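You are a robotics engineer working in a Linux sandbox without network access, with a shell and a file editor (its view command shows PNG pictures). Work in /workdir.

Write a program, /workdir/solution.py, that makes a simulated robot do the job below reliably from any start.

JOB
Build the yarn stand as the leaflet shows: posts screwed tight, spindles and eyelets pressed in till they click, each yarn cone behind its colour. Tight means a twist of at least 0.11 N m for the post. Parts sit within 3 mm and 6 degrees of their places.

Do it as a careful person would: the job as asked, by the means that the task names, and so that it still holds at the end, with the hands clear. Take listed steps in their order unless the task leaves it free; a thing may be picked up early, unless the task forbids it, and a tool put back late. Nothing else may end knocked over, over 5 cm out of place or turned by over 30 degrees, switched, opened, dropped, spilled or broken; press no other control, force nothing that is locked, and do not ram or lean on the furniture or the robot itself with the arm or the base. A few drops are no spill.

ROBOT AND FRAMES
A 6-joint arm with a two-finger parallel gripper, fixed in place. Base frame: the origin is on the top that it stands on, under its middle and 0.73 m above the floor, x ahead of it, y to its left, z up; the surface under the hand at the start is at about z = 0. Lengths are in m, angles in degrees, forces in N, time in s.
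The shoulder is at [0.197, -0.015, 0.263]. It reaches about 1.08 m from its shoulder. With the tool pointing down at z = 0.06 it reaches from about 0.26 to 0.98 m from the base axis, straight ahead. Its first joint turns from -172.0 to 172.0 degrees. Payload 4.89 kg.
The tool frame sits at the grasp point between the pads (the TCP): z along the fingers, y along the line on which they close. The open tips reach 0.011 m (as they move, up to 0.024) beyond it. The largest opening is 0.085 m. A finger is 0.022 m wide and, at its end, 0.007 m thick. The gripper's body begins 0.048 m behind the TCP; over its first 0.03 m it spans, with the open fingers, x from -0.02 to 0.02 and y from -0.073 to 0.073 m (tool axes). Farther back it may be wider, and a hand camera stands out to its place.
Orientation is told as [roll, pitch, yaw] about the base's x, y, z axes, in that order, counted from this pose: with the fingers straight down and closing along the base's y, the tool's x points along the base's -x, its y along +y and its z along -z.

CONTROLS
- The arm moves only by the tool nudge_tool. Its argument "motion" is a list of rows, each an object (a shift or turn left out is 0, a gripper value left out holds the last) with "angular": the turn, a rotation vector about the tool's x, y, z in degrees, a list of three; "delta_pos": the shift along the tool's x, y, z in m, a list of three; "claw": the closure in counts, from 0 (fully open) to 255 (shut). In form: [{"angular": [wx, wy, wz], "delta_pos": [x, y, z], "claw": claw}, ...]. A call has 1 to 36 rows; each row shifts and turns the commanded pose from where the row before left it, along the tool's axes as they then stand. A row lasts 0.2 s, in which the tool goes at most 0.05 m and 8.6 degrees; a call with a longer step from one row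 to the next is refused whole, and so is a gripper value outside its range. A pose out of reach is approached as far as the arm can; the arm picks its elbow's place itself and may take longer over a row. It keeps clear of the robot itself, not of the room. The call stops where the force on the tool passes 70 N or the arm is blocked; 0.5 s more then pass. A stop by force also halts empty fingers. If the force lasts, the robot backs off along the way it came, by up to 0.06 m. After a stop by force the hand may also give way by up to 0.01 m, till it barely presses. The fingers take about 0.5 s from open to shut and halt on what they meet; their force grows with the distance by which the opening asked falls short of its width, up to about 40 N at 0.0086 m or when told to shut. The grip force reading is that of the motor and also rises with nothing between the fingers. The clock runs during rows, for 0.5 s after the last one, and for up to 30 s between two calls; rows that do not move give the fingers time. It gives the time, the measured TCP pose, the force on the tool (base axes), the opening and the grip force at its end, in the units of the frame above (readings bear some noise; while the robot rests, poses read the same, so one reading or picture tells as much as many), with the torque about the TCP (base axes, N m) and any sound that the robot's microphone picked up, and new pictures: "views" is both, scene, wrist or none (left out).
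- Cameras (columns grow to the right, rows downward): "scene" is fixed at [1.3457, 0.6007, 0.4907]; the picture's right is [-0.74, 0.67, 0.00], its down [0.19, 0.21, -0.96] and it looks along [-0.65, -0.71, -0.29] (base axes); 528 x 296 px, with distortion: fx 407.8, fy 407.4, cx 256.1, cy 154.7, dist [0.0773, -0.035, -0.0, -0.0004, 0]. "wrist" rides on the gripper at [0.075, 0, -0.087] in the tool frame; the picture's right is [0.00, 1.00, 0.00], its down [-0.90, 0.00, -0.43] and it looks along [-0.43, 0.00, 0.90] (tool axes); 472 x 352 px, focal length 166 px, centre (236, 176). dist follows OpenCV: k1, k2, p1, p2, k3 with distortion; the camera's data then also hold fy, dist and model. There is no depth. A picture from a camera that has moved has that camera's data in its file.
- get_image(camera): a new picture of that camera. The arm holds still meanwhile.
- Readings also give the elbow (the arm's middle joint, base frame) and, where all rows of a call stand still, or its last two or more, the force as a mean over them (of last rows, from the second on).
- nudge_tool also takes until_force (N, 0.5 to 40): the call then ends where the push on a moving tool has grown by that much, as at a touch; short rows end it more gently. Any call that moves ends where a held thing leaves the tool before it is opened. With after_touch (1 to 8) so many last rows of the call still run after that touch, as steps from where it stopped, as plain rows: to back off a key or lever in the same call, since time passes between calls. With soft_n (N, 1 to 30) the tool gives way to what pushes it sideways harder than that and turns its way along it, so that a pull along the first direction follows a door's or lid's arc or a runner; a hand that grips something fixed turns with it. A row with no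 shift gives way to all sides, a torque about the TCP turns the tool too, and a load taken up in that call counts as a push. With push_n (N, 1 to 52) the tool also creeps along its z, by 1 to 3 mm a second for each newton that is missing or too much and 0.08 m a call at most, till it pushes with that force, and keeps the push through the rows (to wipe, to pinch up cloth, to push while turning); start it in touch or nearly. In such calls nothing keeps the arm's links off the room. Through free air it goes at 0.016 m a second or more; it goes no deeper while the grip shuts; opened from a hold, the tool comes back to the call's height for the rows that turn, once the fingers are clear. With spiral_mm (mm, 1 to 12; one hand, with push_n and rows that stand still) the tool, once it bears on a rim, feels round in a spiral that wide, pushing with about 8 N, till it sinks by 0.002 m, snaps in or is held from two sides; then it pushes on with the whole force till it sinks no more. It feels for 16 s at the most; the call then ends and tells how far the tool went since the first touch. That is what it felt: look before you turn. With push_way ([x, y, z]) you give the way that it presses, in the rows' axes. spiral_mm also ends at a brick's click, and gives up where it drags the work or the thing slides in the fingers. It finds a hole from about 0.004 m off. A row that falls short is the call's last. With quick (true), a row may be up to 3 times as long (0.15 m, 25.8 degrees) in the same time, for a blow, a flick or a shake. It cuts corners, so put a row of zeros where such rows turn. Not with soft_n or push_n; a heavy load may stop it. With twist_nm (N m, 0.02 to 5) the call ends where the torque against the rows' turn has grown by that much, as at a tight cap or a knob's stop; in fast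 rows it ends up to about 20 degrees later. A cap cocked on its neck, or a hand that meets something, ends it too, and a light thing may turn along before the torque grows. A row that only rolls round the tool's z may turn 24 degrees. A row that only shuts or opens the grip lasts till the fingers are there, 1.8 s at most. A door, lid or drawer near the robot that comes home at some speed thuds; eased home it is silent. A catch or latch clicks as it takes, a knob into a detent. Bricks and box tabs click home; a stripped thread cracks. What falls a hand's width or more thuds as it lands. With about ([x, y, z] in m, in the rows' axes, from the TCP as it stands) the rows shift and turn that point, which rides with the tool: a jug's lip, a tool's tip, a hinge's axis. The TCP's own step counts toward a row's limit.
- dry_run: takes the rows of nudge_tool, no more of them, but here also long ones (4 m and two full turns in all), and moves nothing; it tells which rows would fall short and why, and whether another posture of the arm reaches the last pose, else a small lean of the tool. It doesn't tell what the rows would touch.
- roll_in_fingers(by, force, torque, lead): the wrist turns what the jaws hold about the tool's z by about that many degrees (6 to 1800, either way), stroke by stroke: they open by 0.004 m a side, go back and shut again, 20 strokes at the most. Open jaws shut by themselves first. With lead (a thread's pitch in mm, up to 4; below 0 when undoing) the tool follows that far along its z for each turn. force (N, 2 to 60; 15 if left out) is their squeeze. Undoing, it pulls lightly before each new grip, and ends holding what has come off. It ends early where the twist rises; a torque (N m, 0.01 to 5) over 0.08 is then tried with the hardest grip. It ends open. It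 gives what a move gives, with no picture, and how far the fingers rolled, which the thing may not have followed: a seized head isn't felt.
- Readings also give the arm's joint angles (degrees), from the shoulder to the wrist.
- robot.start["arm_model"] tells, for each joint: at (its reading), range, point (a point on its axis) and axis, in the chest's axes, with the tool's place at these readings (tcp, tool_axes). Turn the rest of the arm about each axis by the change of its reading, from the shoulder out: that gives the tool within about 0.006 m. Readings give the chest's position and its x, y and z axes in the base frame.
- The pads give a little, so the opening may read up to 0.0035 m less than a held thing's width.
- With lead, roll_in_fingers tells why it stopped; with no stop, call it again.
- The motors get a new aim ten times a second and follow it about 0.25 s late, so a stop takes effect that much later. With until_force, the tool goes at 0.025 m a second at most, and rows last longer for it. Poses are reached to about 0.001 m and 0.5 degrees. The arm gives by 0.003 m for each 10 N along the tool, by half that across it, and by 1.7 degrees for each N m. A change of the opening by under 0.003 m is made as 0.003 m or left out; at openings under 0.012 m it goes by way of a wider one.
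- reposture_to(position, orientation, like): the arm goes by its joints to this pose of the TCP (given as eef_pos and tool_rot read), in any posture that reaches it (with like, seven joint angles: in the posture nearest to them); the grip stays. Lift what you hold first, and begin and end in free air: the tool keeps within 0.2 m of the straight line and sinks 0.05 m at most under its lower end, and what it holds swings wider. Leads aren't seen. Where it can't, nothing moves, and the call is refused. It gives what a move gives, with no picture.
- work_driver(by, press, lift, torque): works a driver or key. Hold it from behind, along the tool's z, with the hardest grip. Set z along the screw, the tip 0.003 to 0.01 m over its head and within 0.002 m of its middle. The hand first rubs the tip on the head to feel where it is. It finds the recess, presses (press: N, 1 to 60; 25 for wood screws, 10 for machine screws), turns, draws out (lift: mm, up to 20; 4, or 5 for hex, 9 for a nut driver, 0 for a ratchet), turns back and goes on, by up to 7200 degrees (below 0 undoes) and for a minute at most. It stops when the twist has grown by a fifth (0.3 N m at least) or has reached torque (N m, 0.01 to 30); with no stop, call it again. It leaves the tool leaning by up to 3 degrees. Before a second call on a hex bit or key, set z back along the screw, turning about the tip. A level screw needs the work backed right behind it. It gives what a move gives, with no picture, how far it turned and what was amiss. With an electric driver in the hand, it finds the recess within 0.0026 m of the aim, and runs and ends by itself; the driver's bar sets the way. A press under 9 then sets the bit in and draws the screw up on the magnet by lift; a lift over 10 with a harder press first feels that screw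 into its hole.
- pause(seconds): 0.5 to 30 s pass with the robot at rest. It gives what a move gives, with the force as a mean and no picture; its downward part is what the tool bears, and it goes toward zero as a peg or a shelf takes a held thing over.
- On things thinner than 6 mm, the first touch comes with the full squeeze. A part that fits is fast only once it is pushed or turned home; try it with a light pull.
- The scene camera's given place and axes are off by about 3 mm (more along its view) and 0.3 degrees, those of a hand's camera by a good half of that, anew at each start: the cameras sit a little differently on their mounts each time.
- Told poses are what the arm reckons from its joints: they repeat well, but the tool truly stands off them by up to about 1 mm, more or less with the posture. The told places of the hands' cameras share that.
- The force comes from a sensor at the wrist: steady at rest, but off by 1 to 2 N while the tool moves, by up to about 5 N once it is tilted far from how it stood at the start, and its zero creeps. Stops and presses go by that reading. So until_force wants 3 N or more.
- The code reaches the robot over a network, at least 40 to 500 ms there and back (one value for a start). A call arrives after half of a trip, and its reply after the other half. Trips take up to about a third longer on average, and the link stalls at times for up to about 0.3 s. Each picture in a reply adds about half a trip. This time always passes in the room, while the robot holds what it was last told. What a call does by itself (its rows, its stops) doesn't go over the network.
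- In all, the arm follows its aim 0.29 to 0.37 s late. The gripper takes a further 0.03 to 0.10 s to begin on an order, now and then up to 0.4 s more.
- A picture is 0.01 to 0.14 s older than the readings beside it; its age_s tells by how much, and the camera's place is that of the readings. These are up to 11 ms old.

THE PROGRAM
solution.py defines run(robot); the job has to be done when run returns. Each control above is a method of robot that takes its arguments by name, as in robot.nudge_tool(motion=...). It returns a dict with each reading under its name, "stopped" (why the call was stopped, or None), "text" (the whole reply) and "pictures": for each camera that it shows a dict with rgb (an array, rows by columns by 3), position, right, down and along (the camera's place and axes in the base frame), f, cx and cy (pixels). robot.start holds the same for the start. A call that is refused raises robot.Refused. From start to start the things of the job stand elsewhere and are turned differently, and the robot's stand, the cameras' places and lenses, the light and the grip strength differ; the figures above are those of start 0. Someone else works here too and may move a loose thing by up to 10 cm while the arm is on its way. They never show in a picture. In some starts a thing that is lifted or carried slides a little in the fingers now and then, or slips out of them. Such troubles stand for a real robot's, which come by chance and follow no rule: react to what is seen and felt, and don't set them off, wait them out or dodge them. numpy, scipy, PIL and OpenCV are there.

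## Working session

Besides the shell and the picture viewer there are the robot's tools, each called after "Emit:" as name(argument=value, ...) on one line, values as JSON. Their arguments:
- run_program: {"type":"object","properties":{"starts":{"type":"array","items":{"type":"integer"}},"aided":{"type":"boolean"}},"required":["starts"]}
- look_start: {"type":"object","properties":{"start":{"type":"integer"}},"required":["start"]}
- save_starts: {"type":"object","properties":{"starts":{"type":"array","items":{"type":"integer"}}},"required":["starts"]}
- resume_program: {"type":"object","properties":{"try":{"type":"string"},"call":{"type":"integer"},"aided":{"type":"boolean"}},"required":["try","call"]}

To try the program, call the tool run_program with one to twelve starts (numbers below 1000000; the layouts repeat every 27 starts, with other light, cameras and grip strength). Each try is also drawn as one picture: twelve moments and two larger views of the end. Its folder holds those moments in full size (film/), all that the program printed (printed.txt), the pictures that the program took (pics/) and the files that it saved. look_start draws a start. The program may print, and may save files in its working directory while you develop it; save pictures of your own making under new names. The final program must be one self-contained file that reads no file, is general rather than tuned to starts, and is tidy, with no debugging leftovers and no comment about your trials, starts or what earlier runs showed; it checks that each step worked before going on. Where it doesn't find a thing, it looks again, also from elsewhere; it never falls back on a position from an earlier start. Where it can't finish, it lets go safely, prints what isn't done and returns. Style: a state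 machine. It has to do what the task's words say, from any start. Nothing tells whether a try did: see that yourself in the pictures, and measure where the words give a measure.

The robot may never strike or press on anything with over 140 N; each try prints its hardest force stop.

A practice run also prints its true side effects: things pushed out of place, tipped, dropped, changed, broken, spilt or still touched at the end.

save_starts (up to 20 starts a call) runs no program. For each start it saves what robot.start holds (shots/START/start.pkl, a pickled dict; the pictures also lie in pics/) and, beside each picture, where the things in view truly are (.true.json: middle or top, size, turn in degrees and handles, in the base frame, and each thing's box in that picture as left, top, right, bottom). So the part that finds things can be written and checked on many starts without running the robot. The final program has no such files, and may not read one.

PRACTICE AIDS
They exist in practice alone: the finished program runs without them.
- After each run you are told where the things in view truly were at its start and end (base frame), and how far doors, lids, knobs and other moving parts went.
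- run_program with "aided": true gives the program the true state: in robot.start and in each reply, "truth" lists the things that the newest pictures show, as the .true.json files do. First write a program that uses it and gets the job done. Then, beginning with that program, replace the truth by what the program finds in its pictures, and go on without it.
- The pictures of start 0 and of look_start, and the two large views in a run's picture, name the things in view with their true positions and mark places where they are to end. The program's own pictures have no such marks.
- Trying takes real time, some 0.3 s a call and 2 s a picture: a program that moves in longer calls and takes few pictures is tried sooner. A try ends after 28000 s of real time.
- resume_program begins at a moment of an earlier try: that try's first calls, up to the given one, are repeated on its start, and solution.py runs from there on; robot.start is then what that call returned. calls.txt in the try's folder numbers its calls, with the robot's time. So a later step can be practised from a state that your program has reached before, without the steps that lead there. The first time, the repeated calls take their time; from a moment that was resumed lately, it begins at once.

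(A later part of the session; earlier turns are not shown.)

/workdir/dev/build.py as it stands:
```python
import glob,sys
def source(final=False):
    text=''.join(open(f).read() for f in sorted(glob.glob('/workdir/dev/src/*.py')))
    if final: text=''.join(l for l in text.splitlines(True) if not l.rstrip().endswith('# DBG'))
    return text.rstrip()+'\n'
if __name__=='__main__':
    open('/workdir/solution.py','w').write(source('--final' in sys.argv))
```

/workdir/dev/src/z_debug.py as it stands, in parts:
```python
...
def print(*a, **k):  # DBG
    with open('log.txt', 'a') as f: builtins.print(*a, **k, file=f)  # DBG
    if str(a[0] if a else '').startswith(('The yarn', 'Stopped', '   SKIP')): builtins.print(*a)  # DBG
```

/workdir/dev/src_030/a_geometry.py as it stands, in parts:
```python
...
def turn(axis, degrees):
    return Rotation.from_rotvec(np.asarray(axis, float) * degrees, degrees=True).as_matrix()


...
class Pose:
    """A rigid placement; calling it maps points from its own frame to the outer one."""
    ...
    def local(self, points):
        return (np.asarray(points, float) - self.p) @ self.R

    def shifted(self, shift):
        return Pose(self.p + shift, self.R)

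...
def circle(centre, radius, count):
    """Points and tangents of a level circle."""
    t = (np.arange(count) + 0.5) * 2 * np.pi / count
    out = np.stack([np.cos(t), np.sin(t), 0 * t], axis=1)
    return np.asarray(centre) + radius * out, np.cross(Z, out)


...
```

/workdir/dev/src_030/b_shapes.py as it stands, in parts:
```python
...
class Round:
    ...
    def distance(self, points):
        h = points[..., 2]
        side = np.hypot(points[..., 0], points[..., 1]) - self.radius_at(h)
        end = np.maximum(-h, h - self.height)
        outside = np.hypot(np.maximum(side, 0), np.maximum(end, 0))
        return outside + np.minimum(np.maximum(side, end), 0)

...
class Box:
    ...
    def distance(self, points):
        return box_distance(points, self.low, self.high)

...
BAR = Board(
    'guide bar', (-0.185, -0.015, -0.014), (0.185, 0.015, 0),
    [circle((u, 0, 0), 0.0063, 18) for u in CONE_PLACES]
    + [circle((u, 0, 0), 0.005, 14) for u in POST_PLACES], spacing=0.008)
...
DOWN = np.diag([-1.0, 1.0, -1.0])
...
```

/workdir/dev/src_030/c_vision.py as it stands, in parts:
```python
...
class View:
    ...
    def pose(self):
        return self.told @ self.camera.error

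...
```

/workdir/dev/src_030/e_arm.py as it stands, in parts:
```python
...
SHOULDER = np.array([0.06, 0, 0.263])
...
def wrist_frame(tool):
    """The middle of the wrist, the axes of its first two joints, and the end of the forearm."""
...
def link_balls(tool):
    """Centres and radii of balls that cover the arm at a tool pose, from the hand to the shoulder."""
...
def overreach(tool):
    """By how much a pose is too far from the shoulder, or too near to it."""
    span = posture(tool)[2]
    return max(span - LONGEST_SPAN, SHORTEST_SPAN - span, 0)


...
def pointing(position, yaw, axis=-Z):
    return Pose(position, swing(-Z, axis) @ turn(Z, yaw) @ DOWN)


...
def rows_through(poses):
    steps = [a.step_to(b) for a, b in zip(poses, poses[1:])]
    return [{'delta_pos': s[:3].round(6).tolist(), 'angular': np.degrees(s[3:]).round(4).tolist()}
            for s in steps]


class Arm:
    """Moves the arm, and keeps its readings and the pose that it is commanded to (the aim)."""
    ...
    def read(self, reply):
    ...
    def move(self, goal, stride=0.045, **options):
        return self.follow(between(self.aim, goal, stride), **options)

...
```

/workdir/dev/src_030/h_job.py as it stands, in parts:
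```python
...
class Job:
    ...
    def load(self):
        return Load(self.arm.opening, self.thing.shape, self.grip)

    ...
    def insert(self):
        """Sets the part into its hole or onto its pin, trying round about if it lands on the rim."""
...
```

```bash
cd /workdir; cat dev/src/g_bench.py
```

```text
# ---------------------------------------------------------------- what lies where

PLAUSIBLE, LIKELY, CERTAIN = 0.42, 0.5, 0.62    # agreements
KIT = {POST: 2, SPINDLE: 4, HOLDER: 4, CONE: 4, BAR: 1, EYELET: 4}
OVERVIEWS = [(0.52, -0.15, 0.45), (0.42, -0.25, 0.48), (0.5, 0.2, 0.45), (0.7, -0.1, 0.42)]
# Viewpoints in the base's frame: x, y, z and the hand's yaw.
TOURS = [
    [(0.2, 0.24, 0.28, -90), (0.25, 0, 0.24, -90), (0, 0.02, 0.31, -90), (-0.27, -0.12, 0.27, -90),
     (-0.25, 0.1, 0.25, -70)],
    [(-0.3, -0.05, 0.24, -20), (-0.2, 0.22, 0.26, -120), (0.1, 0.25, 0.28, -90), (0.3, 0.1, 0.24, -30)],
    [(0.25, -0.08, 0.26, 0), (0, -0.05, 0.3, -130), (-0.4, -0.15, 0.26, -140), (-0.3, 0.1, 0.3, 170)],
]


@dataclass(eq=False)
class Thing:
    shape: object
    pose: Pose                  # relative to the base once it is built in
    colour: str = ''
    quality: float = 0.0        # how surely the pictures showed it
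    views: tuple = ()           # the close views of one that has fallen
    shades: tuple = ()          # in the holes of the bar
    misses: int = 0             # how often the fingers did not get round it
    built_in: bool = False

    @property
    def middle(self):
        return self.pose(self.shape.middle)

    def is_at(self, other):
        return np.linalg.norm(self.middle - other.middle) < 0.012


class Bench:
    """The room, the base and the parts, as the pictures show them."""

    def __init__(self, arm):
        self.arm, self.base, self.things, self.labels = arm, None, [], []
        self.room, self.floor, self.barred = [], [(TABLE, Pose())], []
        self.album = []         # wide views of the table as it was at first
        self.first_base = None  # the base's pose in them
        self.examined = []      # places at which a lost part was looked for
        self.first_shades = ()  # in the holes of the bar as it was laid out

    def pose_of(self, thing):
        return self.base @ thing.pose if thing.built_in else thing.pose

    def loose(self, shape):
        return [t for t in self.things if t.shape is shape and not t.built_in]

    def bar(self):
        return next(t for t in self.things if t.shape is BAR)

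    def parts(self, *but):
        return [(t.shape, self.pose_of(t)) for t in self.things if t not in but]

    def screens(self, *but):
        """All that may hide a part from the camera."""
        return self.parts(*but) + self.floor[2:] + self.room + ROBOT[:1] + [(BASE, self.base)]

    def ground(self, *but):
        """All that a part may lie on."""
        boards = [(shape, pose) for shape, pose in self.parts(*but) if shape is BAR]
        return self.floor + boards + ([(BASE, self.base)] if self.base else [])

    def obstacles(self, *but):
        solids = self.parts(*but) + [(BASE, self.base or Pose(-Z))]
        return Obstacles(np.concatenate([pose(shape.skin) for shape, pose in solids]),
                         self.room, self.ground(*but), list(self.barred))

    # -------------------------------------------------- getting about

    def can_travel(self, goal, onward, load, but=()):
        """Tells whether there is a safe way to the goal, and on from there, that the arm can follow."""
        route = plan_route(self.arm.aim, goal, load, self.obstacles(*but))
        return route is not None and self.arm.can_follow(route + [onward])

    def travel(self, goal, load, opening=None, but=()):
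        """Goes to the goal, keeping clear of everything. Tells whether it got there."""
        arm = self.arm
        route = plan_route(arm.aim, goal, load, self.obstacles(*but))
        if route is None or not arm.can_follow(route):
            return False
        route = [arm.aim] + route
        if arm.follow(route[1:], opening):
            arm.ease_aim()
            return True
        if not arm.lost_hold:
            here = int(np.argmin([distance_between(arm.pose, pose) for pose in route]))
            self.barred.append(route[min(here + 1, len(route) - 1)])
            for pose in route[max(here - 2, 0):here][::-1] or route[:1]:
                arm.move(pose, stride=0.02)
        return False

    def look_from(self, tool):
        """A picture from the nearest pose to that one at which the empty hand is in the clear."""
        roll = posture(tool)[1]
        tool = within_reach(tool @ Pose(R=turn(Z, np.clip(roll, -150, 150) - roll)))
        load = Load(FULL_OPENING)
        self.travel(way_out(tool, load, self.obstacles())[-1], load, FULL_OPENING)
        return self.arm.look()

    def look_at(self, place, distance, bearing=None):
        """A picture of a place from the handiest pose, if need be with the camera at a bearing from it."""
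        load, obstacles, options = Load(FULL_OPENING), self.obstacles(), []
        screens = self.room + ROBOT[:1] + [(s, pose) for s, pose in self.parts() if s.height > 0.05]
        for heading in range(0, 360, 30) if bearing is None else bearing + np.array([0, -20, 20, -45, 45]):
            for lean, farther in ((22, 0), (22, 0.05), (38, 0), (38, 0.06), (22, 0.12)):
                eye = place + (distance + farther) * turn(Z, heading) @ turn(Y, lean) @ Z
                hidden = any(s.blocks(pose.local([place + 0.02 * Z]), pose.local(eye))[0] for s, pose in screens)
                for yaw in heading + np.array([180, 90, -90]):
                    tool = pointing((0, 0, 0), yaw)
                    tool = tool.shifted(eye - tool(CAMERA_MOUNT.p))
                    room = load.clearance(tool, obstacles) if reachable(tool) else 0
                    if room > 0.008:
                        cost = (0.05 * hidden + 0.1 * farther + 0.0002 * lean + 0.004 * (yaw != heading + 180)
                                + 4e-5 * abs(posture(tool)[1] - self.arm.roll)
                                + 0.0002 * abs(0 if bearing is None else heading - bearing))
                        options.append((cost - min(room, 0.025), tool))
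        if not options:
            away = unit((self.base.p - place) * [1, 1, 0])
            return self.look_from(pointing(place + distance * (Z + away), np.degrees(np.arctan2(*away[1::-1]))))
        for _, tool in sorted(options, key=lambda option: option[0])[:3]:
            if self.travel(tool, load, FULL_OPENING):
                break
        return self.arm.look()

    def tour(self, viewpoints):
        heading = np.degrees(np.arctan2(self.base.R[1, 0], self.base.R[0, 0]))
        return [self.look_from(pointing(self.base(v[:3]), heading + v[3])) for v in viewpoints]

    # -------------------------------------------------- the base

    def spot_base(self, view):
        """Searches a view for the base. Tells whether it is there."""
        others = [(t.shape, t.pose) for t in self.things if not t.built_in]
        found = [fit([view], BASE, pose, (0.01, 0.01, 0, 0, 0, 3), others)
                 for pose in find_boards([view], BASE, BASE_TOP, view.tool.p, 0.7)]
        pose, quality = max(found, key=lambda f: f[1], default=(None, 0))
        note(self.arm, 'spot base', view, BASE, pose, quality)  # DBG
        if quality > 0.48:
            self.base = pose
        return quality > 0.48

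    def refit_base(self, view):
        """Follows small moves of the base, if the view shows it clearly. Tells whether it is about where it was."""
        pose, quality = fit([view], BASE, self.base, (0.003, 0.003, 0, 0, 0, 1), self.parts())
        note(self.arm, 'base', view, BASE, pose, quality, self.base)  # DBG
        if quality > CERTAIN:
            self.base = pose
        return quality > PLAUSIBLE

    def refit_built_in(self, thing, view):
        """Measures how a part that is built in sits within its play."""
        pose, quality = fit([view], thing.shape, self.pose_of(thing), (0.001, 0.001, 0.0003, 0.2, 0.1, 0.3),
                            self.parts(thing))
        note(self.arm, 'built in', view, thing.shape, pose, quality, self.pose_of(thing))  # DBG
        if quality > PLAUSIBLE:
            thing.pose = self.base.inverse() @ pose

    def furnish(self):
        """Lays out the room round the base."""
        kit = Pose(self.base.p * [1, 1, 0], self.base.R)
        self.room = [(WALL, kit), (WINDOW, kit), (LEAFLET, kit @ LEAFLET_PLACE)]
        self.floor = [(box, kit) for box in [TABLE, MAT] + RACKS]

    def survey(self):
        """Finds the base and the parts, and calibrates the camera. Tells whether that worked."""
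        for position in OVERVIEWS:
            overview = self.look_from(pointing(position, 0))
            if self.spot_base(overview):
                break
        else:
            return False
        self.furnish()
        self.album = [overview] + self.tour(TOURS[0])
        self.base, quality = calibrate(self.arm.camera, self.album, self.base)
        if quality < 0.55:
            return False
        self.furnish()
        for shape in KIT:
            self.search(shape, self.album)
        middle = pointing(self.base((-0.02, 0.02, 0.115)), 0)
        views = self.album + [self.look_from(middle @ Pose(R=turn(Z, roll - posture(middle)[1])))
                              for roll in (120, 0, -120)]
        self.base, quality = calibrate(self.arm.camera, views, self.base)
        self.labels = [yarn_colour(views, self.base(joined(rectangle(
            (u - 0.026, LABEL_OFFSET - 0.008), (u + 0.026, LABEL_OFFSET + 0.008), 0, 0.004))[0]))
            for u in CONE_PLACES]
        print('survey', self.base.p, '%.2f' % quality, self.labels, Pose().step_to(self.arm.camera.error) * 1000)  # DBG
        self.first_base = self.base
        return quality > 0.55 and len(set(self.labels)) == len(CONE_PLACES)

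    # -------------------------------------------------- the loose parts

    def has_room(self, thing, *but):
        """Tells whether a part could be where it seems to be, for all else that is there."""
        solids = self.parts(thing, *but) + self.room + ROBOT + [(BASE, self.base)]
        return nearest(thing.middle[None], solids)[0] > 0.4 * min(thing.shape.radius, 0.01)

    def standing(self, shape, views, centre, half):
        """Loose parts of this shape that the views show the right way up, the likeliest first."""
        screens = self.screens(*self.loose(shape))
        if shape is BAR:
            found = [fit_resting(views, BAR, pose, screens)
                     for pose in find_boards(views, BAR, 0.018, centre, half, self.base)]
            found.sort(key=lambda f: -f[1])
        else:
            found = find_standing(views, shape, centre, half, screens)
        things = [Thing(shape, pose, colour_of(views, shape, pose), quality) for pose, quality in found]
        print('   found', shape.name, ' '.join('%.2f(%.3f %.3f)%s' % (t.quality, *t.pose.p[:2], '' if self.has_room(t, *self.loose(shape)) else 'X') for t in things[:KIT[shape] + 2]))  # DBG
        return [t for t in things if t.quality > PLAUSIBLE and self.has_room(t, *self.loose(shape))
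                and BASE.distance(self.base.local(t.pose.p) * [1, 1, 0]) > 0.004]

    def search(self, shape, views):
        """Forgets the loose parts of this shape and finds them afresh."""
        found = self.standing(shape, views, self.base.p, 0.7)
        self.things = [t for t in self.things if t not in self.loose(shape)]
        self.things += found[:KIT[shape] - sum(t.shape is shape for t in self.things)]

    def refit(self, thing, view):
        """Measures a loose part in a close view. Tells whether it is about where it was."""
        view.stress_faint_edges()
        if thing.views:
            view.leave_out(self.parts(thing))
            pose, quality = refit_fallen([*thing.views, view], thing.shape, thing.pose,
                                         self.screens(thing), self.ground(thing))
        else:
            pose, quality = fit_resting([view], thing.shape, thing.pose, self.screens(thing))
        note(self.arm, 'refit', view, thing.shape, pose, quality, thing.pose)  # DBG
        seen = quality > (0.55 if thing.shape is BAR else PLAUSIBLE)
        if seen:
            thing.pose = pose
            thing.shades += rim_shades(view, pose) if thing.shape is BAR else ()
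        return seen

    def is_racked(self, thing):
        return not has_fallen(thing.pose) and ground_height(thing.pose.p, self.floor) > thing.pose.p[2] + 0.004

    def is_upturned(self, bar):
        """Tells whether the bar lies face down: from below, its holes don't look as dark as they did at first."""
        self.first_shades = self.first_shades or bar.shades
        print('   shades', np.array(bar.shades), np.array(self.first_shades))  # DBG
        if debug_upturned(self): return True  # DBG
        return bool(bar.shades) and np.mean(bar.shades) > 0.31 + 0.45 * np.mean(self.first_shades)

    def search_near(self, thing, view):
        """Looks for a part that stands near the place where it was. Tells whether it shows there."""
        for found in self.standing(thing.shape, [view], thing.pose.p, 0.3 if thing.shape is BAR else 0.14):
            if found.colour == thing.colour and found.quality > LIKELY \
                    and not any(found.is_at(t) for t in self.loose(thing.shape) if t is not thing):
                thing.pose = found.pose
                return True
        return False

    def look_again(self, thing, view):
        """Looks round about for a part that is not just where it was. Tells whether it is near there."""
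        if thing.views:
            return self.examine(thing)
        return self.search_near(thing, view) or self.search_near(thing, self.look_at(thing.pose.p, 0.27))

    def examine(self, thing, *but):
        """Looks from three sides at a part that may lie any way up. Tells whether it is there."""
        shape, middle = thing.shape, thing.middle
        heading = np.degrees(np.arctan2(thing.pose.axis[1], thing.pose.axis[0]))
        views = [self.look_at(middle, 0.15 + 0.3 * shape.height, heading + side) for side in (90, 270, 0)]
        screens, ground, found = self.screens(thing, *but), self.ground(thing), []
        for view in views:
            view.stress_faint_edges()
            view.leave_out(self.parts(thing, *but))
        for view in views:
            leads = find_leads(view, shape, thing.colour or MATERIAL[shape], middle,
                               0.02 + 0.2 * shape.height, ground)
            found += [fit_fallen([view] + [v for v in views if v is not view], shape, lead, screens, ground)
                      for lead, _ in leads[:1]]
        pose, quality = max(found, key=lambda f: f[1], default=(thing.pose, 0))
        print('   examined', ' '.join('%.2f' % q for _, q in found), 'lean %.0f' % angle(pose.axis, Z), pose(shape.middle) * 1000)  # DBG
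        for view in views: note(self.arm, 'examine', view, shape, pose, quality)  # DBG
        thing.pose, thing.quality, thing.views = pose, quality, tuple(views)
        if angle(pose.axis, Z) < 8:
            thing.pose, thing.views = Pose(thing.middle - shape.middle), ()
        return quality > LIKELY and self.has_room(thing, *but)

    def take_stock(self, shape, colour, views, earlier=()):
        """Finds the standing parts of one kind afresh, then one that has strayed; gives that one, or None."""
        known = self.loose(shape)
        self.search(shape, views)
        new = [t for t in self.loose(shape) if not any(t.is_at(old) for old in known)]
        for thing in new:
            if thing.colour == colour and thing.quality > (0.75 if shape is BAR else CERTAIN):
                return thing
        for view, old in zip_longest(views, earlier):
            if old:
                view.compare(old, [Pose(), self.first_base @ self.base.inverse()])
            else:
                view.stress_faint_edges()
        if shape is BAR:
            found = find_leaning_bar(views, self.base.p, self.screens(*self.loose(BAR)))
            bars = self.loose(BAR) + [Thing(BAR, pose, '', quality) for pose, quality in found if quality > LIKELY]
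            print('   leaning', ' '.join('%.2f' % q for _, q in found))  # DBG
            self.things = [t for t in self.things if t.shape is not BAR] + sorted(bars, key=lambda t: t.quality)[-1:]
            return None
        for pose in self.leads(shape, colour, views, new):
            stray = Thing(shape, pose, colour)
            self.examined.append(stray.middle)
            if self.examine(stray, *new):
                self.things = [t for t in self.things if t not in new] + [stray]
                room = KIT[shape] - sum(t.shape is shape for t in self.things)
                self.things += [t for t in new if self.has_room(t)][:max(room, 0)]
                return stray
        return next(iter(new), None)

    def leads(self, shape, colour, views, unsure):
        """The likeliest poses of a part that has strayed; places that were examined before count less."""
        material = colour or MATERIAL[shape]
        leads = [(t.pose, 0.5 * t.quality) for t in unsure if t.colour == colour and 0 in RESTS[shape]]
        for view in views:
            view.leave_out(self.parts(*unsure))
        for view in views:
            leads += [(pose, score * likeness(views, material, pose(inner_points(shape))))
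                      for pose, score in find_leads(view, shape, material, self.base.p, 0.6, self.ground())]
        leads = distinct(shape, [
            (pose, score / 2 ** sum(shape.distance(pose.local(place)) < 0.008 for place in self.examined))
            for pose, score in leads if self.has_room(Thing(shape, pose), *unsure)])
        print('   leads', ' '.join('%.2f(%.3f %.3f)' % (q, *p(shape.middle)[:2]) for p, q in leads[:6]))  # DBG
        return [pose for pose, score in leads[:4] if score > 0.04]

    def prospects(self, shape, colour, first, lost):
        """Loose parts of one kind: the known ones, then those that ever wider searches bring up."""
        for search in range(0 if lost else -1, len(TOURS)):
            if search == 0:
                first = self.take_stock(shape, colour, [self.look_from(v.tool) for v in self.album], self.album)
            elif search > 0:
                first = self.take_stock(shape, colour, self.tour(TOURS[search]))
            yield from sorted((t for t in self.loose(shape) if t.colour == colour), key=lambda t: (
                t is not first, t.quality < 0.55, np.linalg.norm(t.pose.p - self.base.p)))
```

```bash
cd /workdir; cat > solution.py <<'E'
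import numpy as np
np.set_printoptions(precision=2, suppress=True, linewidth=200)
def show(r):
    print(r['time'], np.array(r['eef_pos'])*1000, r['tool_rot'], r['wrist_force'], r['opening'], np.array(r['joint angles']), r['stopped'], r.get('out of reach, approached as far as the arm can'))
def run(robot):
    show(robot.start)
    print(robot.start['text'][:900])
    robot.get_image(camera='wrist')
    robot.get_image(camera='scene')
    for i in range(3):
        show(robot.pause(seconds=0.5))
    for i in range(3):
        show(robot.nudge_tool(motion=[{'delta_pos':[0,0,-0.002]}]))
    for i in range(6):
        show(robot.nudge_tool(motion=[{'delta_pos':[0,0,0.002]}]))
    robot.get_image(camera='wrist')
E
```

```text
(no output)
```

Emit:
resume_program(try="030_start31", call=592, aided=true)

```text
start 31: the program ran to its end; ended at 852 s after 15 calls; force stops 0; side effects: ys post2 is still touched; ys bar is still touched; picture: runs/031_start31/film.png
truly, at the start (base frame, m): cone holder middle [0.492, -0.135, 0.024], turned -81.0 degrees; yarn cone middle [0.723, -0.712, 0.051], turned 135.0 degrees; cone holder middle [0.145, -0.45, 0.019], turned -161.0 degrees; yarn cone middle [0.734, -0.581, 0.051], turned 135.0 degrees; cone holder middle [0.346, -0.395, 0.027], turned -63.0 degrees; yarn cone middle [0.663, -0.652, 0.051], turned 135.0 degrees; cone holder middle [0.303, -0.162, 0.027], turned -11.0 degrees; yarn cone middle [0.794, -0.641, 0.051], turned 135.0 degrees; guide bar middle [0.633, -0.342, 0.015], turned 133.0 degrees; post middle [0.568, -0.62, 0.095], turned 135.0 degrees; post middle [0.518, -0.571, 0.095], turned 135.0 degrees; cone spindle middle [0.441, -0.189, 0.057], turned 135.0 degrees; cone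 spindle middle [0.391, -0.238, 0.057], turned 135.0 degrees; cone spindle middle [0.398, -0.146, 0.057], turned 135.0 degrees; cone spindle middle [0.349, -0.196, 0.057], turned 135.0 degrees; eyelet middle [0.866, -0.598, 0.02], turned 135.0 degrees
truly, at the end (base frame, m): cone holder middle [0.465, -0.365, 0.049], turned -110.0 degrees; yarn cone middle [0.613, -0.512, 0.08], turned 131.0 degrees; cone holder middle [0.514, -0.415, 0.049], turned 88.0 degrees; yarn cone middle [0.565, -0.464, 0.08], turned 140.0 degrees; cone holder middle [0.613, -0.513, 0.049], turned -72.0 degrees; yarn cone middle [0.515, -0.416, 0.081], turned 140.0 degrees; cone holder middle [0.563, -0.464, 0.049], turned 4.0 degrees; yarn cone middle [0.465, -0.365, 0.081], turned -90.0 degrees; guide bar middle [0.54, -0.44, 0.177], turned 135.0 degrees; post middle [0.419, -0.321, 0.105], turned 145.0 degrees; post middle [0.658, -0.558, 0.105], turned 147.0 degrees; eyelet middle [0.867, -0.598, 0.02], turned 135.0 degrees; eyelet middle [0.564, -0.465, 0.185], turned 130.0 degrees; eyelet middle [0.614, -0.514, 0.185], turned 130.0 degrees; stand base middle [0.547, -0.431, 0.019], turned 135.0 degrees; parts board middle [0.543, -0.433, 0.011], turned 135.0 degrees
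839.6 [ 864.6 -597.2   53.5] [0.2, 21.3, 150.0] [-1.4, -0.3, 0.7] 0.0424 [-45.6  85.1   0.   13.1 118.8  84.6 165.5] None None
time: 839.6
eef_pos: [0.8646, -0.5972, 0.0535]
tool_rot: [0.2, 21.3, 150.0]
wrist_force: [-1.4, -0.3, 0.7]
ft_torque: [0.07, -0.16, 0.07]
opening: 0.0424
grasp_force: 0.1
joint angles: [-45.6, 85.1, 0.0, 13.1, 118.8, 84.6, 165.5]
elbow: [0.3612, -0.298, 0.2991]
joints allow a turn about the tool's z of: [10.0, -340.0]
the forearm leant on something, up to 19 N
chest position: [-0.0001, 0.0001, 0.2632]
chest axes: [[1.0, 0.0, 0.0005], [0.0, 1.0, -0.0004], [-0.0005, 0.0004, 1.0]]
841.2 [ 864.7 -597.2   53.5] [0.2, 21.3, 150.0] [-1.3, -0.5, 0.5] 0.0424 [-45.6  85.1   0.   13.1 118.8  84.6 165.5] None None
842.4 [ 864.7 -597.2   53.5] [0.2, 21.3, 150.0] [-1.1, -0.5, 0.8] 0.0424 [-45.6  85.1   0.   13.1 118.8  84.6 165.5] None None
843.6 [ 864.7 -597.2   53.5] [0.2, 21.3, 150.0] [-1.1, -0.5, 0.5] 0.0424 [-45.6  85.1   0.   13.1 118.8  84.6 165.5] None None
844.5 [ 864.3 -596.9   53.1] [0.2, 21.2, 150.0] [-1.0, -0.2, 0.6] 0.0424 [-45.6  85.1   0.   13.2 118.7  84.6 165.4] None None
845.5 [ 863.5 -596.5   52.7] [0.1, 21.0, 150.0] [-1.2, -0.4, 0.7] 0.0424 [-45.6  84.7   0.   13.9 119.   84.6 165.4] None None
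846.4 [ 862.6 -595.5   52.6] [0.1, 21.0, 150.0] [-0.1, 0.1, 0.5] 0.0424 [-45.6  84.1   0.   15.2 119.5  84.6 165.4] None None
847.4 [ 863.4 -596.    52.5] [0.1, 21.0, 149.9] [0.3, -0.2, 0.8] 0.0424 [-45.6  84.5   0.   14.4 119.1  84.6 165.5] None None
848.3 [ 863.8 -596.5   52.8] [0.2, 21.1, 150.0] [-0.4, 0.0, 0.2] 0.0424 [-45.6  84.7   0.   14.  119.1  84.6 165.4] None None
849.3 [ 864.9 -598.1   52.8] [0.2, 21.2, 149.9] [-0.8, 0.2, 0.2] 0.0424 [-45.6  85.6   0.   12.2 118.3  84.6 165.5] None None
850.2 [ 865.7 -598.8   53.2] [0.2, 21.4, 150.0] [-1.0, 0.4, 0.6] 0.0424 [-45.6  86.    0.   11.4 118.1  84.6 165.5] None None
851.2 [ 866.2 -599.9   53.4] [0.3, 21.6, 149.9] [-0.7, 0.4, 0.9] 0.0424 [-45.6  86.5   0.   10.3 117.7  84.6 165.5] None None
852.1 [ 867.  -600.9   53.5] [0.3, 21.7, 149.9] [-1.0, 0.7, 0.0] 0.0424 [-45.6  87.4   0.    8.7 117.   84.6 165.5] None None
```

```bash
cd /workdir; ls runs/031_start31 runs/031_start31/pics runs/031_start31/film; cat dev/lib.py | head -30; python - <<'E'
import sys; sys.path.insert(0,'dev')
import build; exec(build.source(True))
att=Rotation.from_euler('xyz',[0.2,21.3,150.0],degrees=True).as_matrix()
tool=Pose([.8646,-.5972,.0535],att@DOWN)
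b,r=link_balls(tool)
np.set_printoptions(precision=3,suppress=True)
post=np.array([0.658,-0.558,0.188])
bar=Pose((0.54,-0.44,0.184),turn(Z,135))
for i,(p,q) in enumerate(zip(b,r)): print(i,p,q,'%.4f %.4f'%(np.linalg.norm(p-post)-q, BAR.distance(bar.local(p))-q))
E
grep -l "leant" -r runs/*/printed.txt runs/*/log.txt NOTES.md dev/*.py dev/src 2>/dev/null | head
```

```text
runs/031_start31:
calls.txt
film
film.png
pics
printed.txt
solution.py

runs/031_start31/film:
00_0s.png
01_46s.png
02_88s.png
03_112s.png
04_163s.png
05_210s.png
06_301s.png
07_375s.png
08_518s.png
09_642s.png
10_836s.png
11_852s.png

runs/031_start31/pics:
643_wrist.json
643_wrist.png
644_scene.json
644_scene.png
657_wrist.json
657_wrist.png
import sys,pickle,time,glob
sys.path.insert(0,'/workdir/dev')
import build
open('/tmp/sol.py','w').write(build.source())
sys.path.insert(0,'/tmp')
from sol import *
from builtins import print
import builtins, sol; sol.print=lambda *a,**k: builtins.print(*a,**k) if VERBOSE else None
VERBOSE=False
from geo import grid as tile
def ld(f): return pickle.load(open(f,'rb'))
def mkview(f,cam):
    d=ld(f); return View(d['pic'],d['op'],cam)
def draw(view,items,size=440,label='',crop=True,others=()):
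    ms=[EdgeMatch(view,s,p,others,1.5) for s,p in items]
    px=np.concatenate([view.project(p(m.points)) for m,(s,p) in zip(ms,items)]+[np.zeros((0,2))])
    if crop and len(px): lo=px.min(0)-6;hi=px.max(0)+6
    else: lo=np.zeros(2);hi=view.size*1.0
    s=size/max(hi-lo);c=(lo+hi)/2
    M=np.array([[s,0,size/2-s*c[0]],[0,s,size/2-s*c[1]]])
    im=cv2.warpAffine(np.clip(view.rgb*(0.6+0.4*view.free[...,None])+np.array([0,0,60])*(1-view.free[...,None]),0,255)[:,:,::-1].astype(np.uint8),M,(size,size),flags=cv2.INTER_CUBIC)
    good=np.concatenate([(m.weights>0.5)&(abs(m.offsets)<0.8) for m in ms]+[np.zeros(0,bool)])
    for u,g in zip(px,good): cv2.circle(im,tuple(np.round((u-c)*s+size/2).astype(int)),1,(255,255,0) if g else (255,0,255),-1)
    cv2.putText(im,label,(3,14),0,0.5,(0,255,255),1)
    return im
np.set_printoptions(precision=4,suppress=True,linewidth=170)
cals=ld('/workdir/dev/cals.pkl')
def calcam(s):
    cam=Camera(); cam.gains=cals[s][0]; cam.error=Pose().stepped(cals[s][1]); return cam,Pose(cals[s][2],cals[s][3])
SH={'post':POST,'cone spindle':SPINDLE,'cone holder':HOLDER,'yarn cone':CONE,'eyelet':EYELET}
0 [ 0.822 -0.572  0.179] 0.04 0.1252 0.1015
1 [ 0.816 -0.568  0.199] 0.04 0.1184 0.0954
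2 [ 0.809 -0.564  0.219] 0.04 0.1143 0.0924
3 [ 0.802 -0.56   0.239] 0.04 0.1131 0.0928
4 [ 0.796 -0.556  0.259] 0.04 0.1148 0.0967
5 [ 0.789 -0.553  0.279] 0.04 0.1195 0.1036
6 [ 0.781 -0.548  0.302] 0.043 0.1252 0.1121
7 [ 0.789 -0.553  0.279] 0.043 0.1165 0.1006
8 [ 0.789 -0.553  0.279] 0.043 0.1165 0.1006
9 [ 0.768 -0.532  0.268] 0.043 0.0959 0.0812
10 [ 0.748 -0.511  0.257] 0.043 0.0798 0.0674
11 [ 0.727 -0.49   0.246] 0.043 0.0703 0.0600
12 [ 0.707 -0.469  0.235] 0.043 0.0690 0.0541
13 [ 0.704 -0.505  0.244] 0.045 0.0449 0.0365
14 [ 0.682 -0.526  0.244] 0.045 0.0233 0.0194
15 [ 0.659 -0.548  0.244] 0.045 0.0116 0.0147
16 [ 0.637 -0.57   0.244] 0.045 0.0157 0.0153
17 [ 0.615 -0.592  0.244] 0.045 0.0333 0.0267
18 [ 0.633 -0.575  0.244] 0.045 0.0184 0.0165
19 [ 0.602 -0.544  0.25 ] 0.045 0.0396 0.0226
20 [ 0.572 -0.513  0.256] 0.045 0.0736 0.0288
21 [ 0.541 -0.483  0.263] 0.045 0.1125 0.0350
22 [ 0.511 -0.452  0.269] 0.045 0.1533 0.0412
23 [ 0.481 -0.422  0.275] 0.045 0.1950 0.0474
24 [ 0.45  -0.391  0.282] 0.045 0.2373 0.0536
25 [ 0.42  -0.361  0.288] 0.045 0.2800 0.0598
26 [ 0.389 -0.33   0.294] 0.045 0.3228 0.0661
27 [ 0.359 -0.3    0.3  ] 0.045 0.3658 0.0797
28 [ 0.345 -0.314  0.3  ] 0.07 0.3429 0.0585
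29 [ 0.385 -0.274  0.3  ] 0.07 0.3395 0.0538
30 [ 0.426 -0.235  0.3  ] 0.07 0.3439 0.0631
31 [ 0.466 -0.195  0.3  ] 0.07 0.3559 0.0927
32 [ 0.452 -0.209  0.3  ] 0.07 0.3508 0.0805
33 [ 0.416 -0.17   0.296] 0.07 0.4000 0.1007
34 [ 0.381 -0.13   0.291] 0.07 0.4500 0.1332
35 [ 0.345 -0.091  0.286] 0.07 0.5006 0.1731
36 [ 0.309 -0.052  0.282] 0.07 0.5516 0.2173
37 [ 0.274 -0.013  0.277] 0.07 0.6029 0.2642
38 [0.238 0.027 0.272] 0.07 0.6545 0.3127
39 [0.203 0.066 0.268] 0.07 0.7063 0.3623
40 [0.167 0.105 0.263] 0.07 0.7583 0.4126
runs/031_start31/printed.txt
```

```bash
cd /workdir; python - <<'E'
import cv2,numpy as np,json,sys
sys.path.insert(0,'dev')
import build; exec(build.source(True))
im=cv2.imread('runs/031_start31/pics/644_scene.png'); d=json.load(open('runs/031_start31/pics/644_scene.json')); print(d)
att=Rotation.from_euler('xyz',[0.2,21.3,150.0],degrees=True).as_matrix()
tool=Pose([.8646,-.5972,.0535],att@DOWN)
b,r=link_balls(tool)
R=np.array([d['right'],d['down'],d['along']]).T
s=3
big=cv2.resize(im,None,fx=s,fy=s,interpolation=cv2.INTER_CUBIC)
over=big.copy()
for p,q in zip(b,r):
    l=(p-np.array(d['position']))@R
    u=cv2.projectPoints(l[None],np.zeros(3),np.zeros(3),np.array([[d['f'],0,d['cx']],[0,d.get('fy',d['f']),d['cy']],[0,0,1.]]),np.array(d.get('dist',[0]*5),float))[0][0,0]
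    cv2.circle(over,tuple((u*s).astype(int)),int(q/l[2]*d['f']*s),(0,255,255),1)
cv2.imwrite('dev/v.png',over)
E
```

```text
{'position': [0.4391, 0.5048, 0.4669], 'right': [-0.9957, -0.0931, 0.0], 'down': [-0.033, 0.3532, -0.935], 'along': [0.0871, -0.9309, -0.3547], 'f': 407.8, 'cx': 256.1, 'cy': 154.7, 'fy': 407.4, 'dist': [0.0773, -0.035, -0.0, -0.0004, 0], 'model': 'radial', 'age_s': 0.017}
```

View /workdir/dev/v.png

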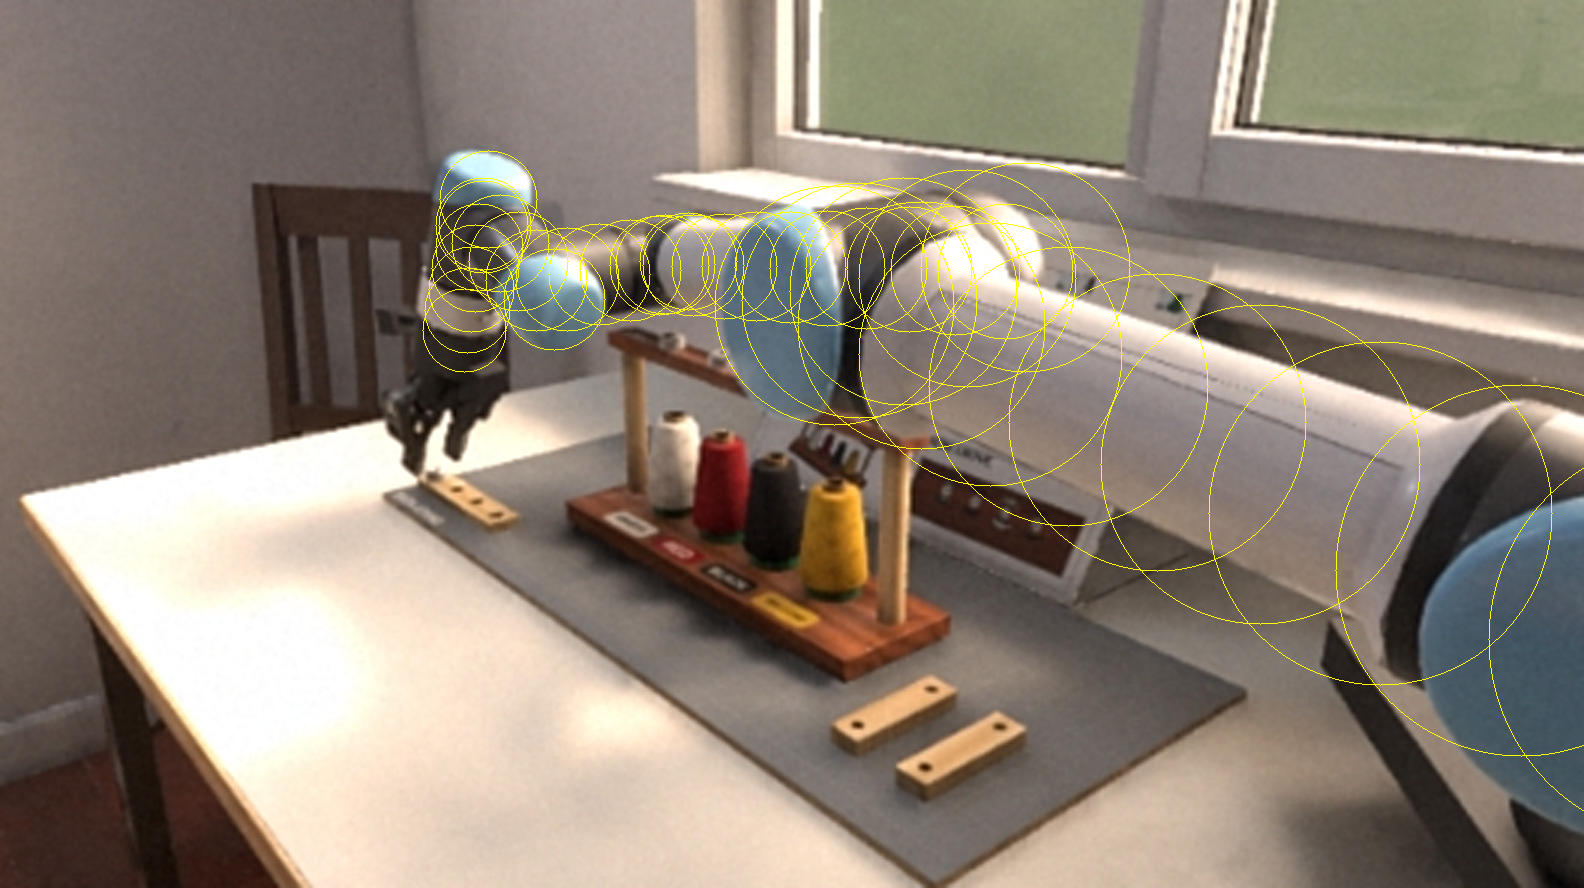

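```bash
cd /workdir; ls -t dev/*.py | head -30 | tr '\n' ' '; echo; grep -nE "^ *[0-9]+\.[0-9] (NEXT_STEP|FIND)" runs/030_start31/log.txt | head -8; grep -nE " 1[1-9][0-9]\.[0-9] s" runs/030_start31/calls.txt | awk 'NR%12==0' | head -20
```

```text
dev/t_hold.py dev/t_self2.py dev/selfprobe2.py dev/selfprobe3.py dev/t_self.py dev/selfprobe.py dev/lint.py dev/t_w13.py dev/t_misc.py dev/t_barside.py dev/t_far.py dev/t_misc2.py dev/t_flip.py dev/t_face4.py dev/t_face2.py dev/t_face3.py dev/t_face.py dev/t_ins.py dev/t_refit.py dev/t_wide.py dev/t_shove.py dev/t_cov.py dev/t_ver2.py dev/show.py dev/t_ver.py dev/exdata.py dev/t_fplan.py dev/t_close.py dev/t_sp3.py dev/t_sp2.py 
19:  57.4 NEXT_STEP 
20:  57.4 FIND post at +168 mm from the middle of the base
56: 144.6 NEXT_STEP 
57: 144.6 FIND post at -168 mm from the middle of the base
95: 240.5 NEXT_STEP 
96: 240.5 FIND spindle at +105 mm from the middle of the base
127: 279.9 NEXT_STEP 
128: 279.9 FIND spindle at -105 mm from the middle of the base
69:69 138.6 s nudge_tool
81:81 152.6 s nudge_tool
93:93 165.3 s nudge_tool
105:105 193.1 s nudge_tool
```

```bash
cd /workdir; sed -n 112,135p runs/030_start31/calls.txt | tr '\n' ';'; echo; cat dev/t_far.py; echo ------; cat dev/t_hold.py | head -40; echo -----; head -40 dev/selfprobe3.py
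```

```text
112 209.9 s nudge_tool;113 211.5 s nudge_tool;114 215.6 s nudge_tool;115 216.8 s nudge_tool;116 217.9 s pause;117 220.3 s nudge_tool;118 226.3 s nudge_tool;119 227.4 s nudge_tool;120 231.5 s nudge_tool;121 232.6 s nudge_tool;122 233.8 s pause;123 234.7 s nudge_tool;124 235.7 s nudge_tool;125 236.6 s nudge_tool;126 237.6 s nudge_tool;127 238.7 s nudge_tool;128 240.5 s nudge_tool;129 240.6 s get_image;130 241.3 s dry_run;131 241.6 s dry_run;132 248.3 s nudge_tool;133 248.5 s get_image;134 250.1 s nudge_tool;135 253.1 s nudge_tool;
from t_flip import *
import lib
b=bench_for(4); print(b.base.p)
b.things=[t for t in b.things if t.shape is not EYELET]
b.things+=[Thing(BAR,Pose((0,0,HANDLING[BAR].seat)),built_in=True)]
t=Thing(EYELET,Pose((.8665,-.598,.010))); b.things.append(t)
def report(g):
    ob=b.obstacles(t); tool=g.pose; balls,radii=link_balls(tool)
    d=(cdist(ob.points,balls)-radii); i,j=np.unravel_index(d.argmin(),d.shape)
    print('value %.4f tilt %.0f'%(g.value,angle(tool.axis,-Z)),np.round(posture(tool),3),'axis',tool.axis,'ball',j,balls[j],'pt',b.base.local(ob.points[i]),'gap %.4f'%d.min(), 'room %.4f'%room_for(tool,Load(g.opening),ob))
report(plan_grasp(t,b.obstacles(t),0))
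b.things+=[Thing(EYELET,Pose((u,0,HANDLING[EYELET].seat)),built_in=True) for u in CONE_PLACES[:3]]
report(plan_grasp(t,b.obstacles(t),0))
for u,v in ((.24,-.063),(.325,-.063),(.24,.037),(.325,.037)): b.things.append(Thing(CONE,b.floor[0][1]@Pose((u,v,.008))))
report(plan_grasp(t,b.obstacles(t),0))
------
from t_plan import *
for s in range(27):
    b=bench_of(s); out=[]
    for th in b.loose(HOLDER)+b.loose(BAR)+b.loose(SPINDLE):
        if np.hypot(*(th.pose.p[:2]-SHOULDER[:2]))>0.4: continue
        r=[]
        for pts in (np.array([[0,0,0.0]]),sol.OPEN_FINGERS):
            keep=sol.OPEN_FINGERS; sol.OPEN_FINGERS=pts if len(pts)>1 else np.array([[0,0,0.3]])
            g=plan_grasp(th,b.obstacles(th),0); sol.OPEN_FINGERS=keep
            r.append('none' if g is None else '%.0f/t%.0f'%(g.value*1000,angle(g.pose.axis,-Z)))
        if r[0]!=r[1] or r[0]=='none' or float(r[1].split('/')[0])<5: out.append(f'{th.shape.name} {th.pose.p[:2].round(3)} {r[0]}->{r[1]}')
    print(s,out,flush=True)
-----


def run(robot):
    arm = Arm(robot)
    R = Rotation.from_euler('xyz', [0.7, 63.8, 100.7], degrees=True).as_matrix() @ DOWN
    key = 'out of reach, approached as far as the arm can'
    home = pointing([0.5877, -0.05, 0.33], yaw_of(Pose(R=R)))
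    safe = Pose([0.5877, -0.05, 0.22], R)
    def go(poses, label):
        rows = rows_through([arm.aim] + poses)
        dry = robot.dry_run(motion=rows)['text']
        before = arm.pose
        r = robot.nudge_tool(motion=rows); arm.read(r); arm.aim = arm.pose
        builtins.print(label, 'dry', dry[:110], '\n    moved', (arm.pose.p - before.p) * 1000, 'turned %.1f' % np.degrees(np.linalg.norm(before.step_to(arm.pose)[3:])), 'miss %.1f mm' % (1000 * distance_between(arm.pose, poses[-1])), r['joint angles'], r['stopped'], r.get(key))
    for shifts in ([(0, 0, .02)] * 3, [(0, 0, .02), (0, 0, .04), (0, 0, .04)], [(-.02, 0, .02)] * 3, [(0, .02, .02)] * 3, [(-.02, .02, .02)] * 3, [(.02, .02, .02)] * 3):
        arm.move(home); arm.aim = arm.pose
        go(between(arm.aim, safe, 0.02, 3), 'lean')
        go(between(arm.aim, arm.aim.shifted(-0.08 * arm.aim.axis), 0.0137), 'back')
        go([arm.aim.shifted(s) for s in np.cumsum(shifts, axis=0)], str(shifts[0]))
```

```bash
cd /workdir; cat > dev/armprobe.py <<'E'


def run(robot):
    np.set_printoptions(precision=1, suppress=True, linewidth=200)
    arm = Arm(robot)
    arm.move(arm.aim.shifted(0.1 * Z))
    def tool_for(post, s, l, z, tilt=60):
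        goal = np.array([post[0], post[1], z]); p = goal.copy()
        for _ in range(30):
            b = np.degrees(np.arctan2(*(goal - SHOULDER)[1::-1]))
            tool = pointing(p, b, turn(Z, b) @ turn(Y, -tilt) @ -Z)
            w, side, out, end = wrist_frame(tool)
            ahead = np.cross(side, Z)
            p = p + 0.8 * (goal - s * ahead - l * side - end)
        return tool
    first = True
    for post, samples in (((0.658, -0.558), [(s, l) for s in (0.005, 0.03) for l in (-0.06, -0.04, -0.02, 0, 0.02, 0.05, 0.08, 0.11, 0.14)]),
                          ((0.419, -0.321), [(s, l) for s in (0.05, 0.025, 0, -0.025, -0.05, -0.08) for l in (0, 0.05)])):
        for s, l in samples:
            top = 0.28 if s > -0.04 else 0.25
            tool = tool_for(post, s, l, top)
            if overreach(tool) > 0.001: print('far', s, l); continue
            arm.move(tool.shifted(0.04 * Z))
            arm.move(tool, stride=0.02)
            lag0 = arm.pose.p[2] - arm.aim.p[2]; said = None
            for z in np.arange(top, 0.17, -0.003):
                reply = robot.nudge_tool(motion=rows_through([arm.aim, tool.shifted((z - top) * Z)]))
                arm.aim = tool.shifted((z - top) * Z); arm.read(reply)
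                lag = arm.pose.p[2] - arm.aim.p[2] - lag0
                if 'leant' in reply['text'] or lag > 0.004 or arm.stopped:
                    said = [t for t in reply['text'].splitlines() if 'leant' in t]
                    if first and said: print({k: v for k, v in reply.items() if k not in ('text', 'pictures', 'truth')}); first = False
                    break
            w, side, out, end = wrist_frame(arm.pose)
            rel = np.r_[post, 0.188] - end
            balls, radii = link_balls(arm.pose); gaps = np.linalg.norm(balls - np.r_[post, 0.188], axis=1) - radii
            print(post, 's %.0f l %.0f z %.0f' % (1000 * rel @ np.cross(side, Z), 1000 * rel @ side, 1000 * rel[2]), 'lag %.1f' % (1000 * lag), 'gap %.1f ball %d' % (gaps.min() * 1000, gaps.argmin()), said, arm.stopped)
            arm.move(tool.shifted(0.04 * Z), stride=0.02); arm.aim = arm.pose
E
python dev/build.py --final; cat dev/armprobe.py >> solution.py
```

```text
(no output)
```

Emit:
resume_program(try="030_start31", call=129)

```text
start 31: the program ran to its end; ended at 897 s after 641 calls; force stops 0; side effects: none; picture: runs/032_start31/film.png
truly, at the start (base frame, m): cone holder middle [0.492, -0.135, 0.024], turned -81.0 degrees; yarn cone middle [0.723, -0.712, 0.051], turned 135.0 degrees; cone holder middle [0.145, -0.45, 0.019], turned -161.0 degrees; yarn cone middle [0.734, -0.581, 0.051], turned 135.0 degrees; cone holder middle [0.346, -0.395, 0.027], turned -63.0 degrees; yarn cone middle [0.663, -0.652, 0.051], turned 135.0 degrees; cone holder middle [0.303, -0.162, 0.027], turned -11.0 degrees; yarn cone middle [0.794, -0.641, 0.051], turned 135.0 degrees; guide bar middle [0.633, -0.342, 0.015], turned 133.0 degrees; post middle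 [0.568, -0.62, 0.095], turned 135.0 degrees; post middle [0.518, -0.571, 0.095], turned 135.0 degrees; cone spindle middle [0.441, -0.189, 0.057], turned 135.0 degrees; cone spindle middle [0.391, -0.238, 0.057], turned 135.0 degrees; cone spindle middle [0.398, -0.146, 0.057], turned 135.0 degrees; cone spindle middle [0.349, -0.196, 0.057], turned 135.0 degrees; eyelet middle [0.866, -0.598, 0.02], turned 135.0 degrees
truly, at the end (base frame, m): cone holder middle [0.492, -0.135, 0.024], turned -82.0 degrees; yarn cone middle [0.723, -0.712, 0.051], turned 135.0 degrees; cone holder middle [0.145, -0.45, 0.019], turned -161.0 degrees; yarn cone middle [0.734, -0.581, 0.051], turned 135.0 degrees; cone holder middle [0.346, -0.395, 0.027], turned -63.0 degrees; yarn cone middle [0.663, -0.652, 0.051], turned 135.0 degrees; cone holder middle [0.303, -0.162, 0.027], turned -11.0 degrees; yarn cone middle [0.794, -0.642, 0.051], turned 135.0 degrees; guide bar middle [0.633, -0.342, 0.015], turned 133.0 degrees; post middle [0.42, -0.319, 0.105], turned 144.0 degrees; post middle [0.656, -0.558, 0.105], turned 147.0 degrees; cone spindle middle [0.441, -0.189, 0.057], turned 135.0 degrees; cone spindle middle [0.391, -0.238, 0.057], turned 135.0 degrees; cone spindle middle [0.398, -0.147, 0.057], turned 135.0 degrees; cone spindle middle [0.349, -0.196, 0.057], turned 135.0 degrees; eyelet middle [0.866, -0.598, 0.02], turned 135.0 degrees
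thing, up to 9 N'] None
(0.658, -0.558) s 5 l 78 z -40 lag 3.7 gap -3.9 ball 14 ['the forearm leant on something, up to 13 N'] None
(0.658, -0.558) s 5 l 112 z -62 lag 0.3 gap 4.0 ball 12 ['the forearm leant on something, up to 5 N'] None
(0.658, -0.558) s 4 l 141 z -61 lag 3.6 gap 1.8 ball 12 ['the forearm leant on something, up to 17 N'] None
(0.658, -0.558) s 30 l -62 z 1 lag 0.9 gap 2.3 ball 17 ['the forearm leant on something, up to 6 N'] None
(0.658, -0.558) s 30 l -40 z -44 lag 4.0 gap 10.5 ball 17 ['the forearm leant on something, up to 15 N'] None
(0.658, -0.558) s 30 l -19 z -57 lag 0.8 gap 19.9 ball 17 ['the forearm leant on something, up to 4 N'] None
(0.658, -0.558) s 30 l -1 z -61 lag 1.6 gap 22.7 ball 18 ['the forearm leant on something, up to 7 N'] None
(0.658, -0.558) s 30 l 20 z -58 lag 2.7 gap 22.2 ball 16 ['the forearm leant on something, up to 7 N'] None
(0.658, -0.558) s 30 l 51 z -37 lag 4.9 gap 4.6 ball 15 ['the forearm leant on something, up to 17 N'] None
(0.658, -0.558) s 31 l 80 z -27 lag 0.8 gap -2.4 ball 14 ['the forearm leant on something, up to 6 N'] None
(0.658, -0.558) s 30 l 109 z -32 lag 3.4 gap -0.4 ball 13 ['the forearm leant on something, up to 15 N'] None
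(0.658, -0.558) s 30 l 139 z -28 lag 2.7 gap 2.0 ball 11 ['the forearm leant on something, up to 12 N'] None
(0.419, -0.321) s 50 l -0 z -50 lag 1.5 gap 25.4 ball 18 ['the forearm leant on something, up to 18 N'] None
(0.419, -0.321) s 50 l 49 z 17 lag -0.6 gap 9.3 ball 15 None None
(0.419, -0.321) s 25 l -0 z -66 lag 1.7 gap 25.2 ball 18 ['the forearm leant on something, up to 13 N'] None
(0.419, -0.321) s 26 l 50 z -38 lag 1.8 gap 2.8 ball 15 ['the forearm leant on something, up to 14 N'] None
(0.419, -0.321) s 1 l 2 z -68 lag 3.2 gap 23.1 ball 18 ['the forearm leant on something, up to 24 N'] None
(0.419, -0.321) s -0 l 50 z -44 lag 1.6 gap 0.7 ball 15 ['the forearm leant on something, up to 13 N'] None
(0.419, -0.321) s -25 l -0 z -62 lag 0.7 gap 21.6 ball 18 ['the forearm leant on something, up to 5 N'] None
(0.419, -0.321) s -26 l 49 z -29 lag 0.4 gap -4.2 ball 15 ['the forearm leant on something, up to 5 N'] None
(0.419, -0.321) s -50 l 1 z -37 lag 2.0 gap 17.2 ball 18 ['the forearm leant on something, up to 8 N'] None
(0.419, -0.321) s -49 l 50 z 16 lag -0.3 gap 8.2 ball 15 None None
(0.419, -0.321) s -81 l -0 z 14 lag 2.3 gap 16.4 ball 19 ['the forearm leant on something, up to 15 N'] None
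(0.419, -0.321) s -81 l 51 z 17 lag -0.4 gap 34.7 ball 19 None None
```

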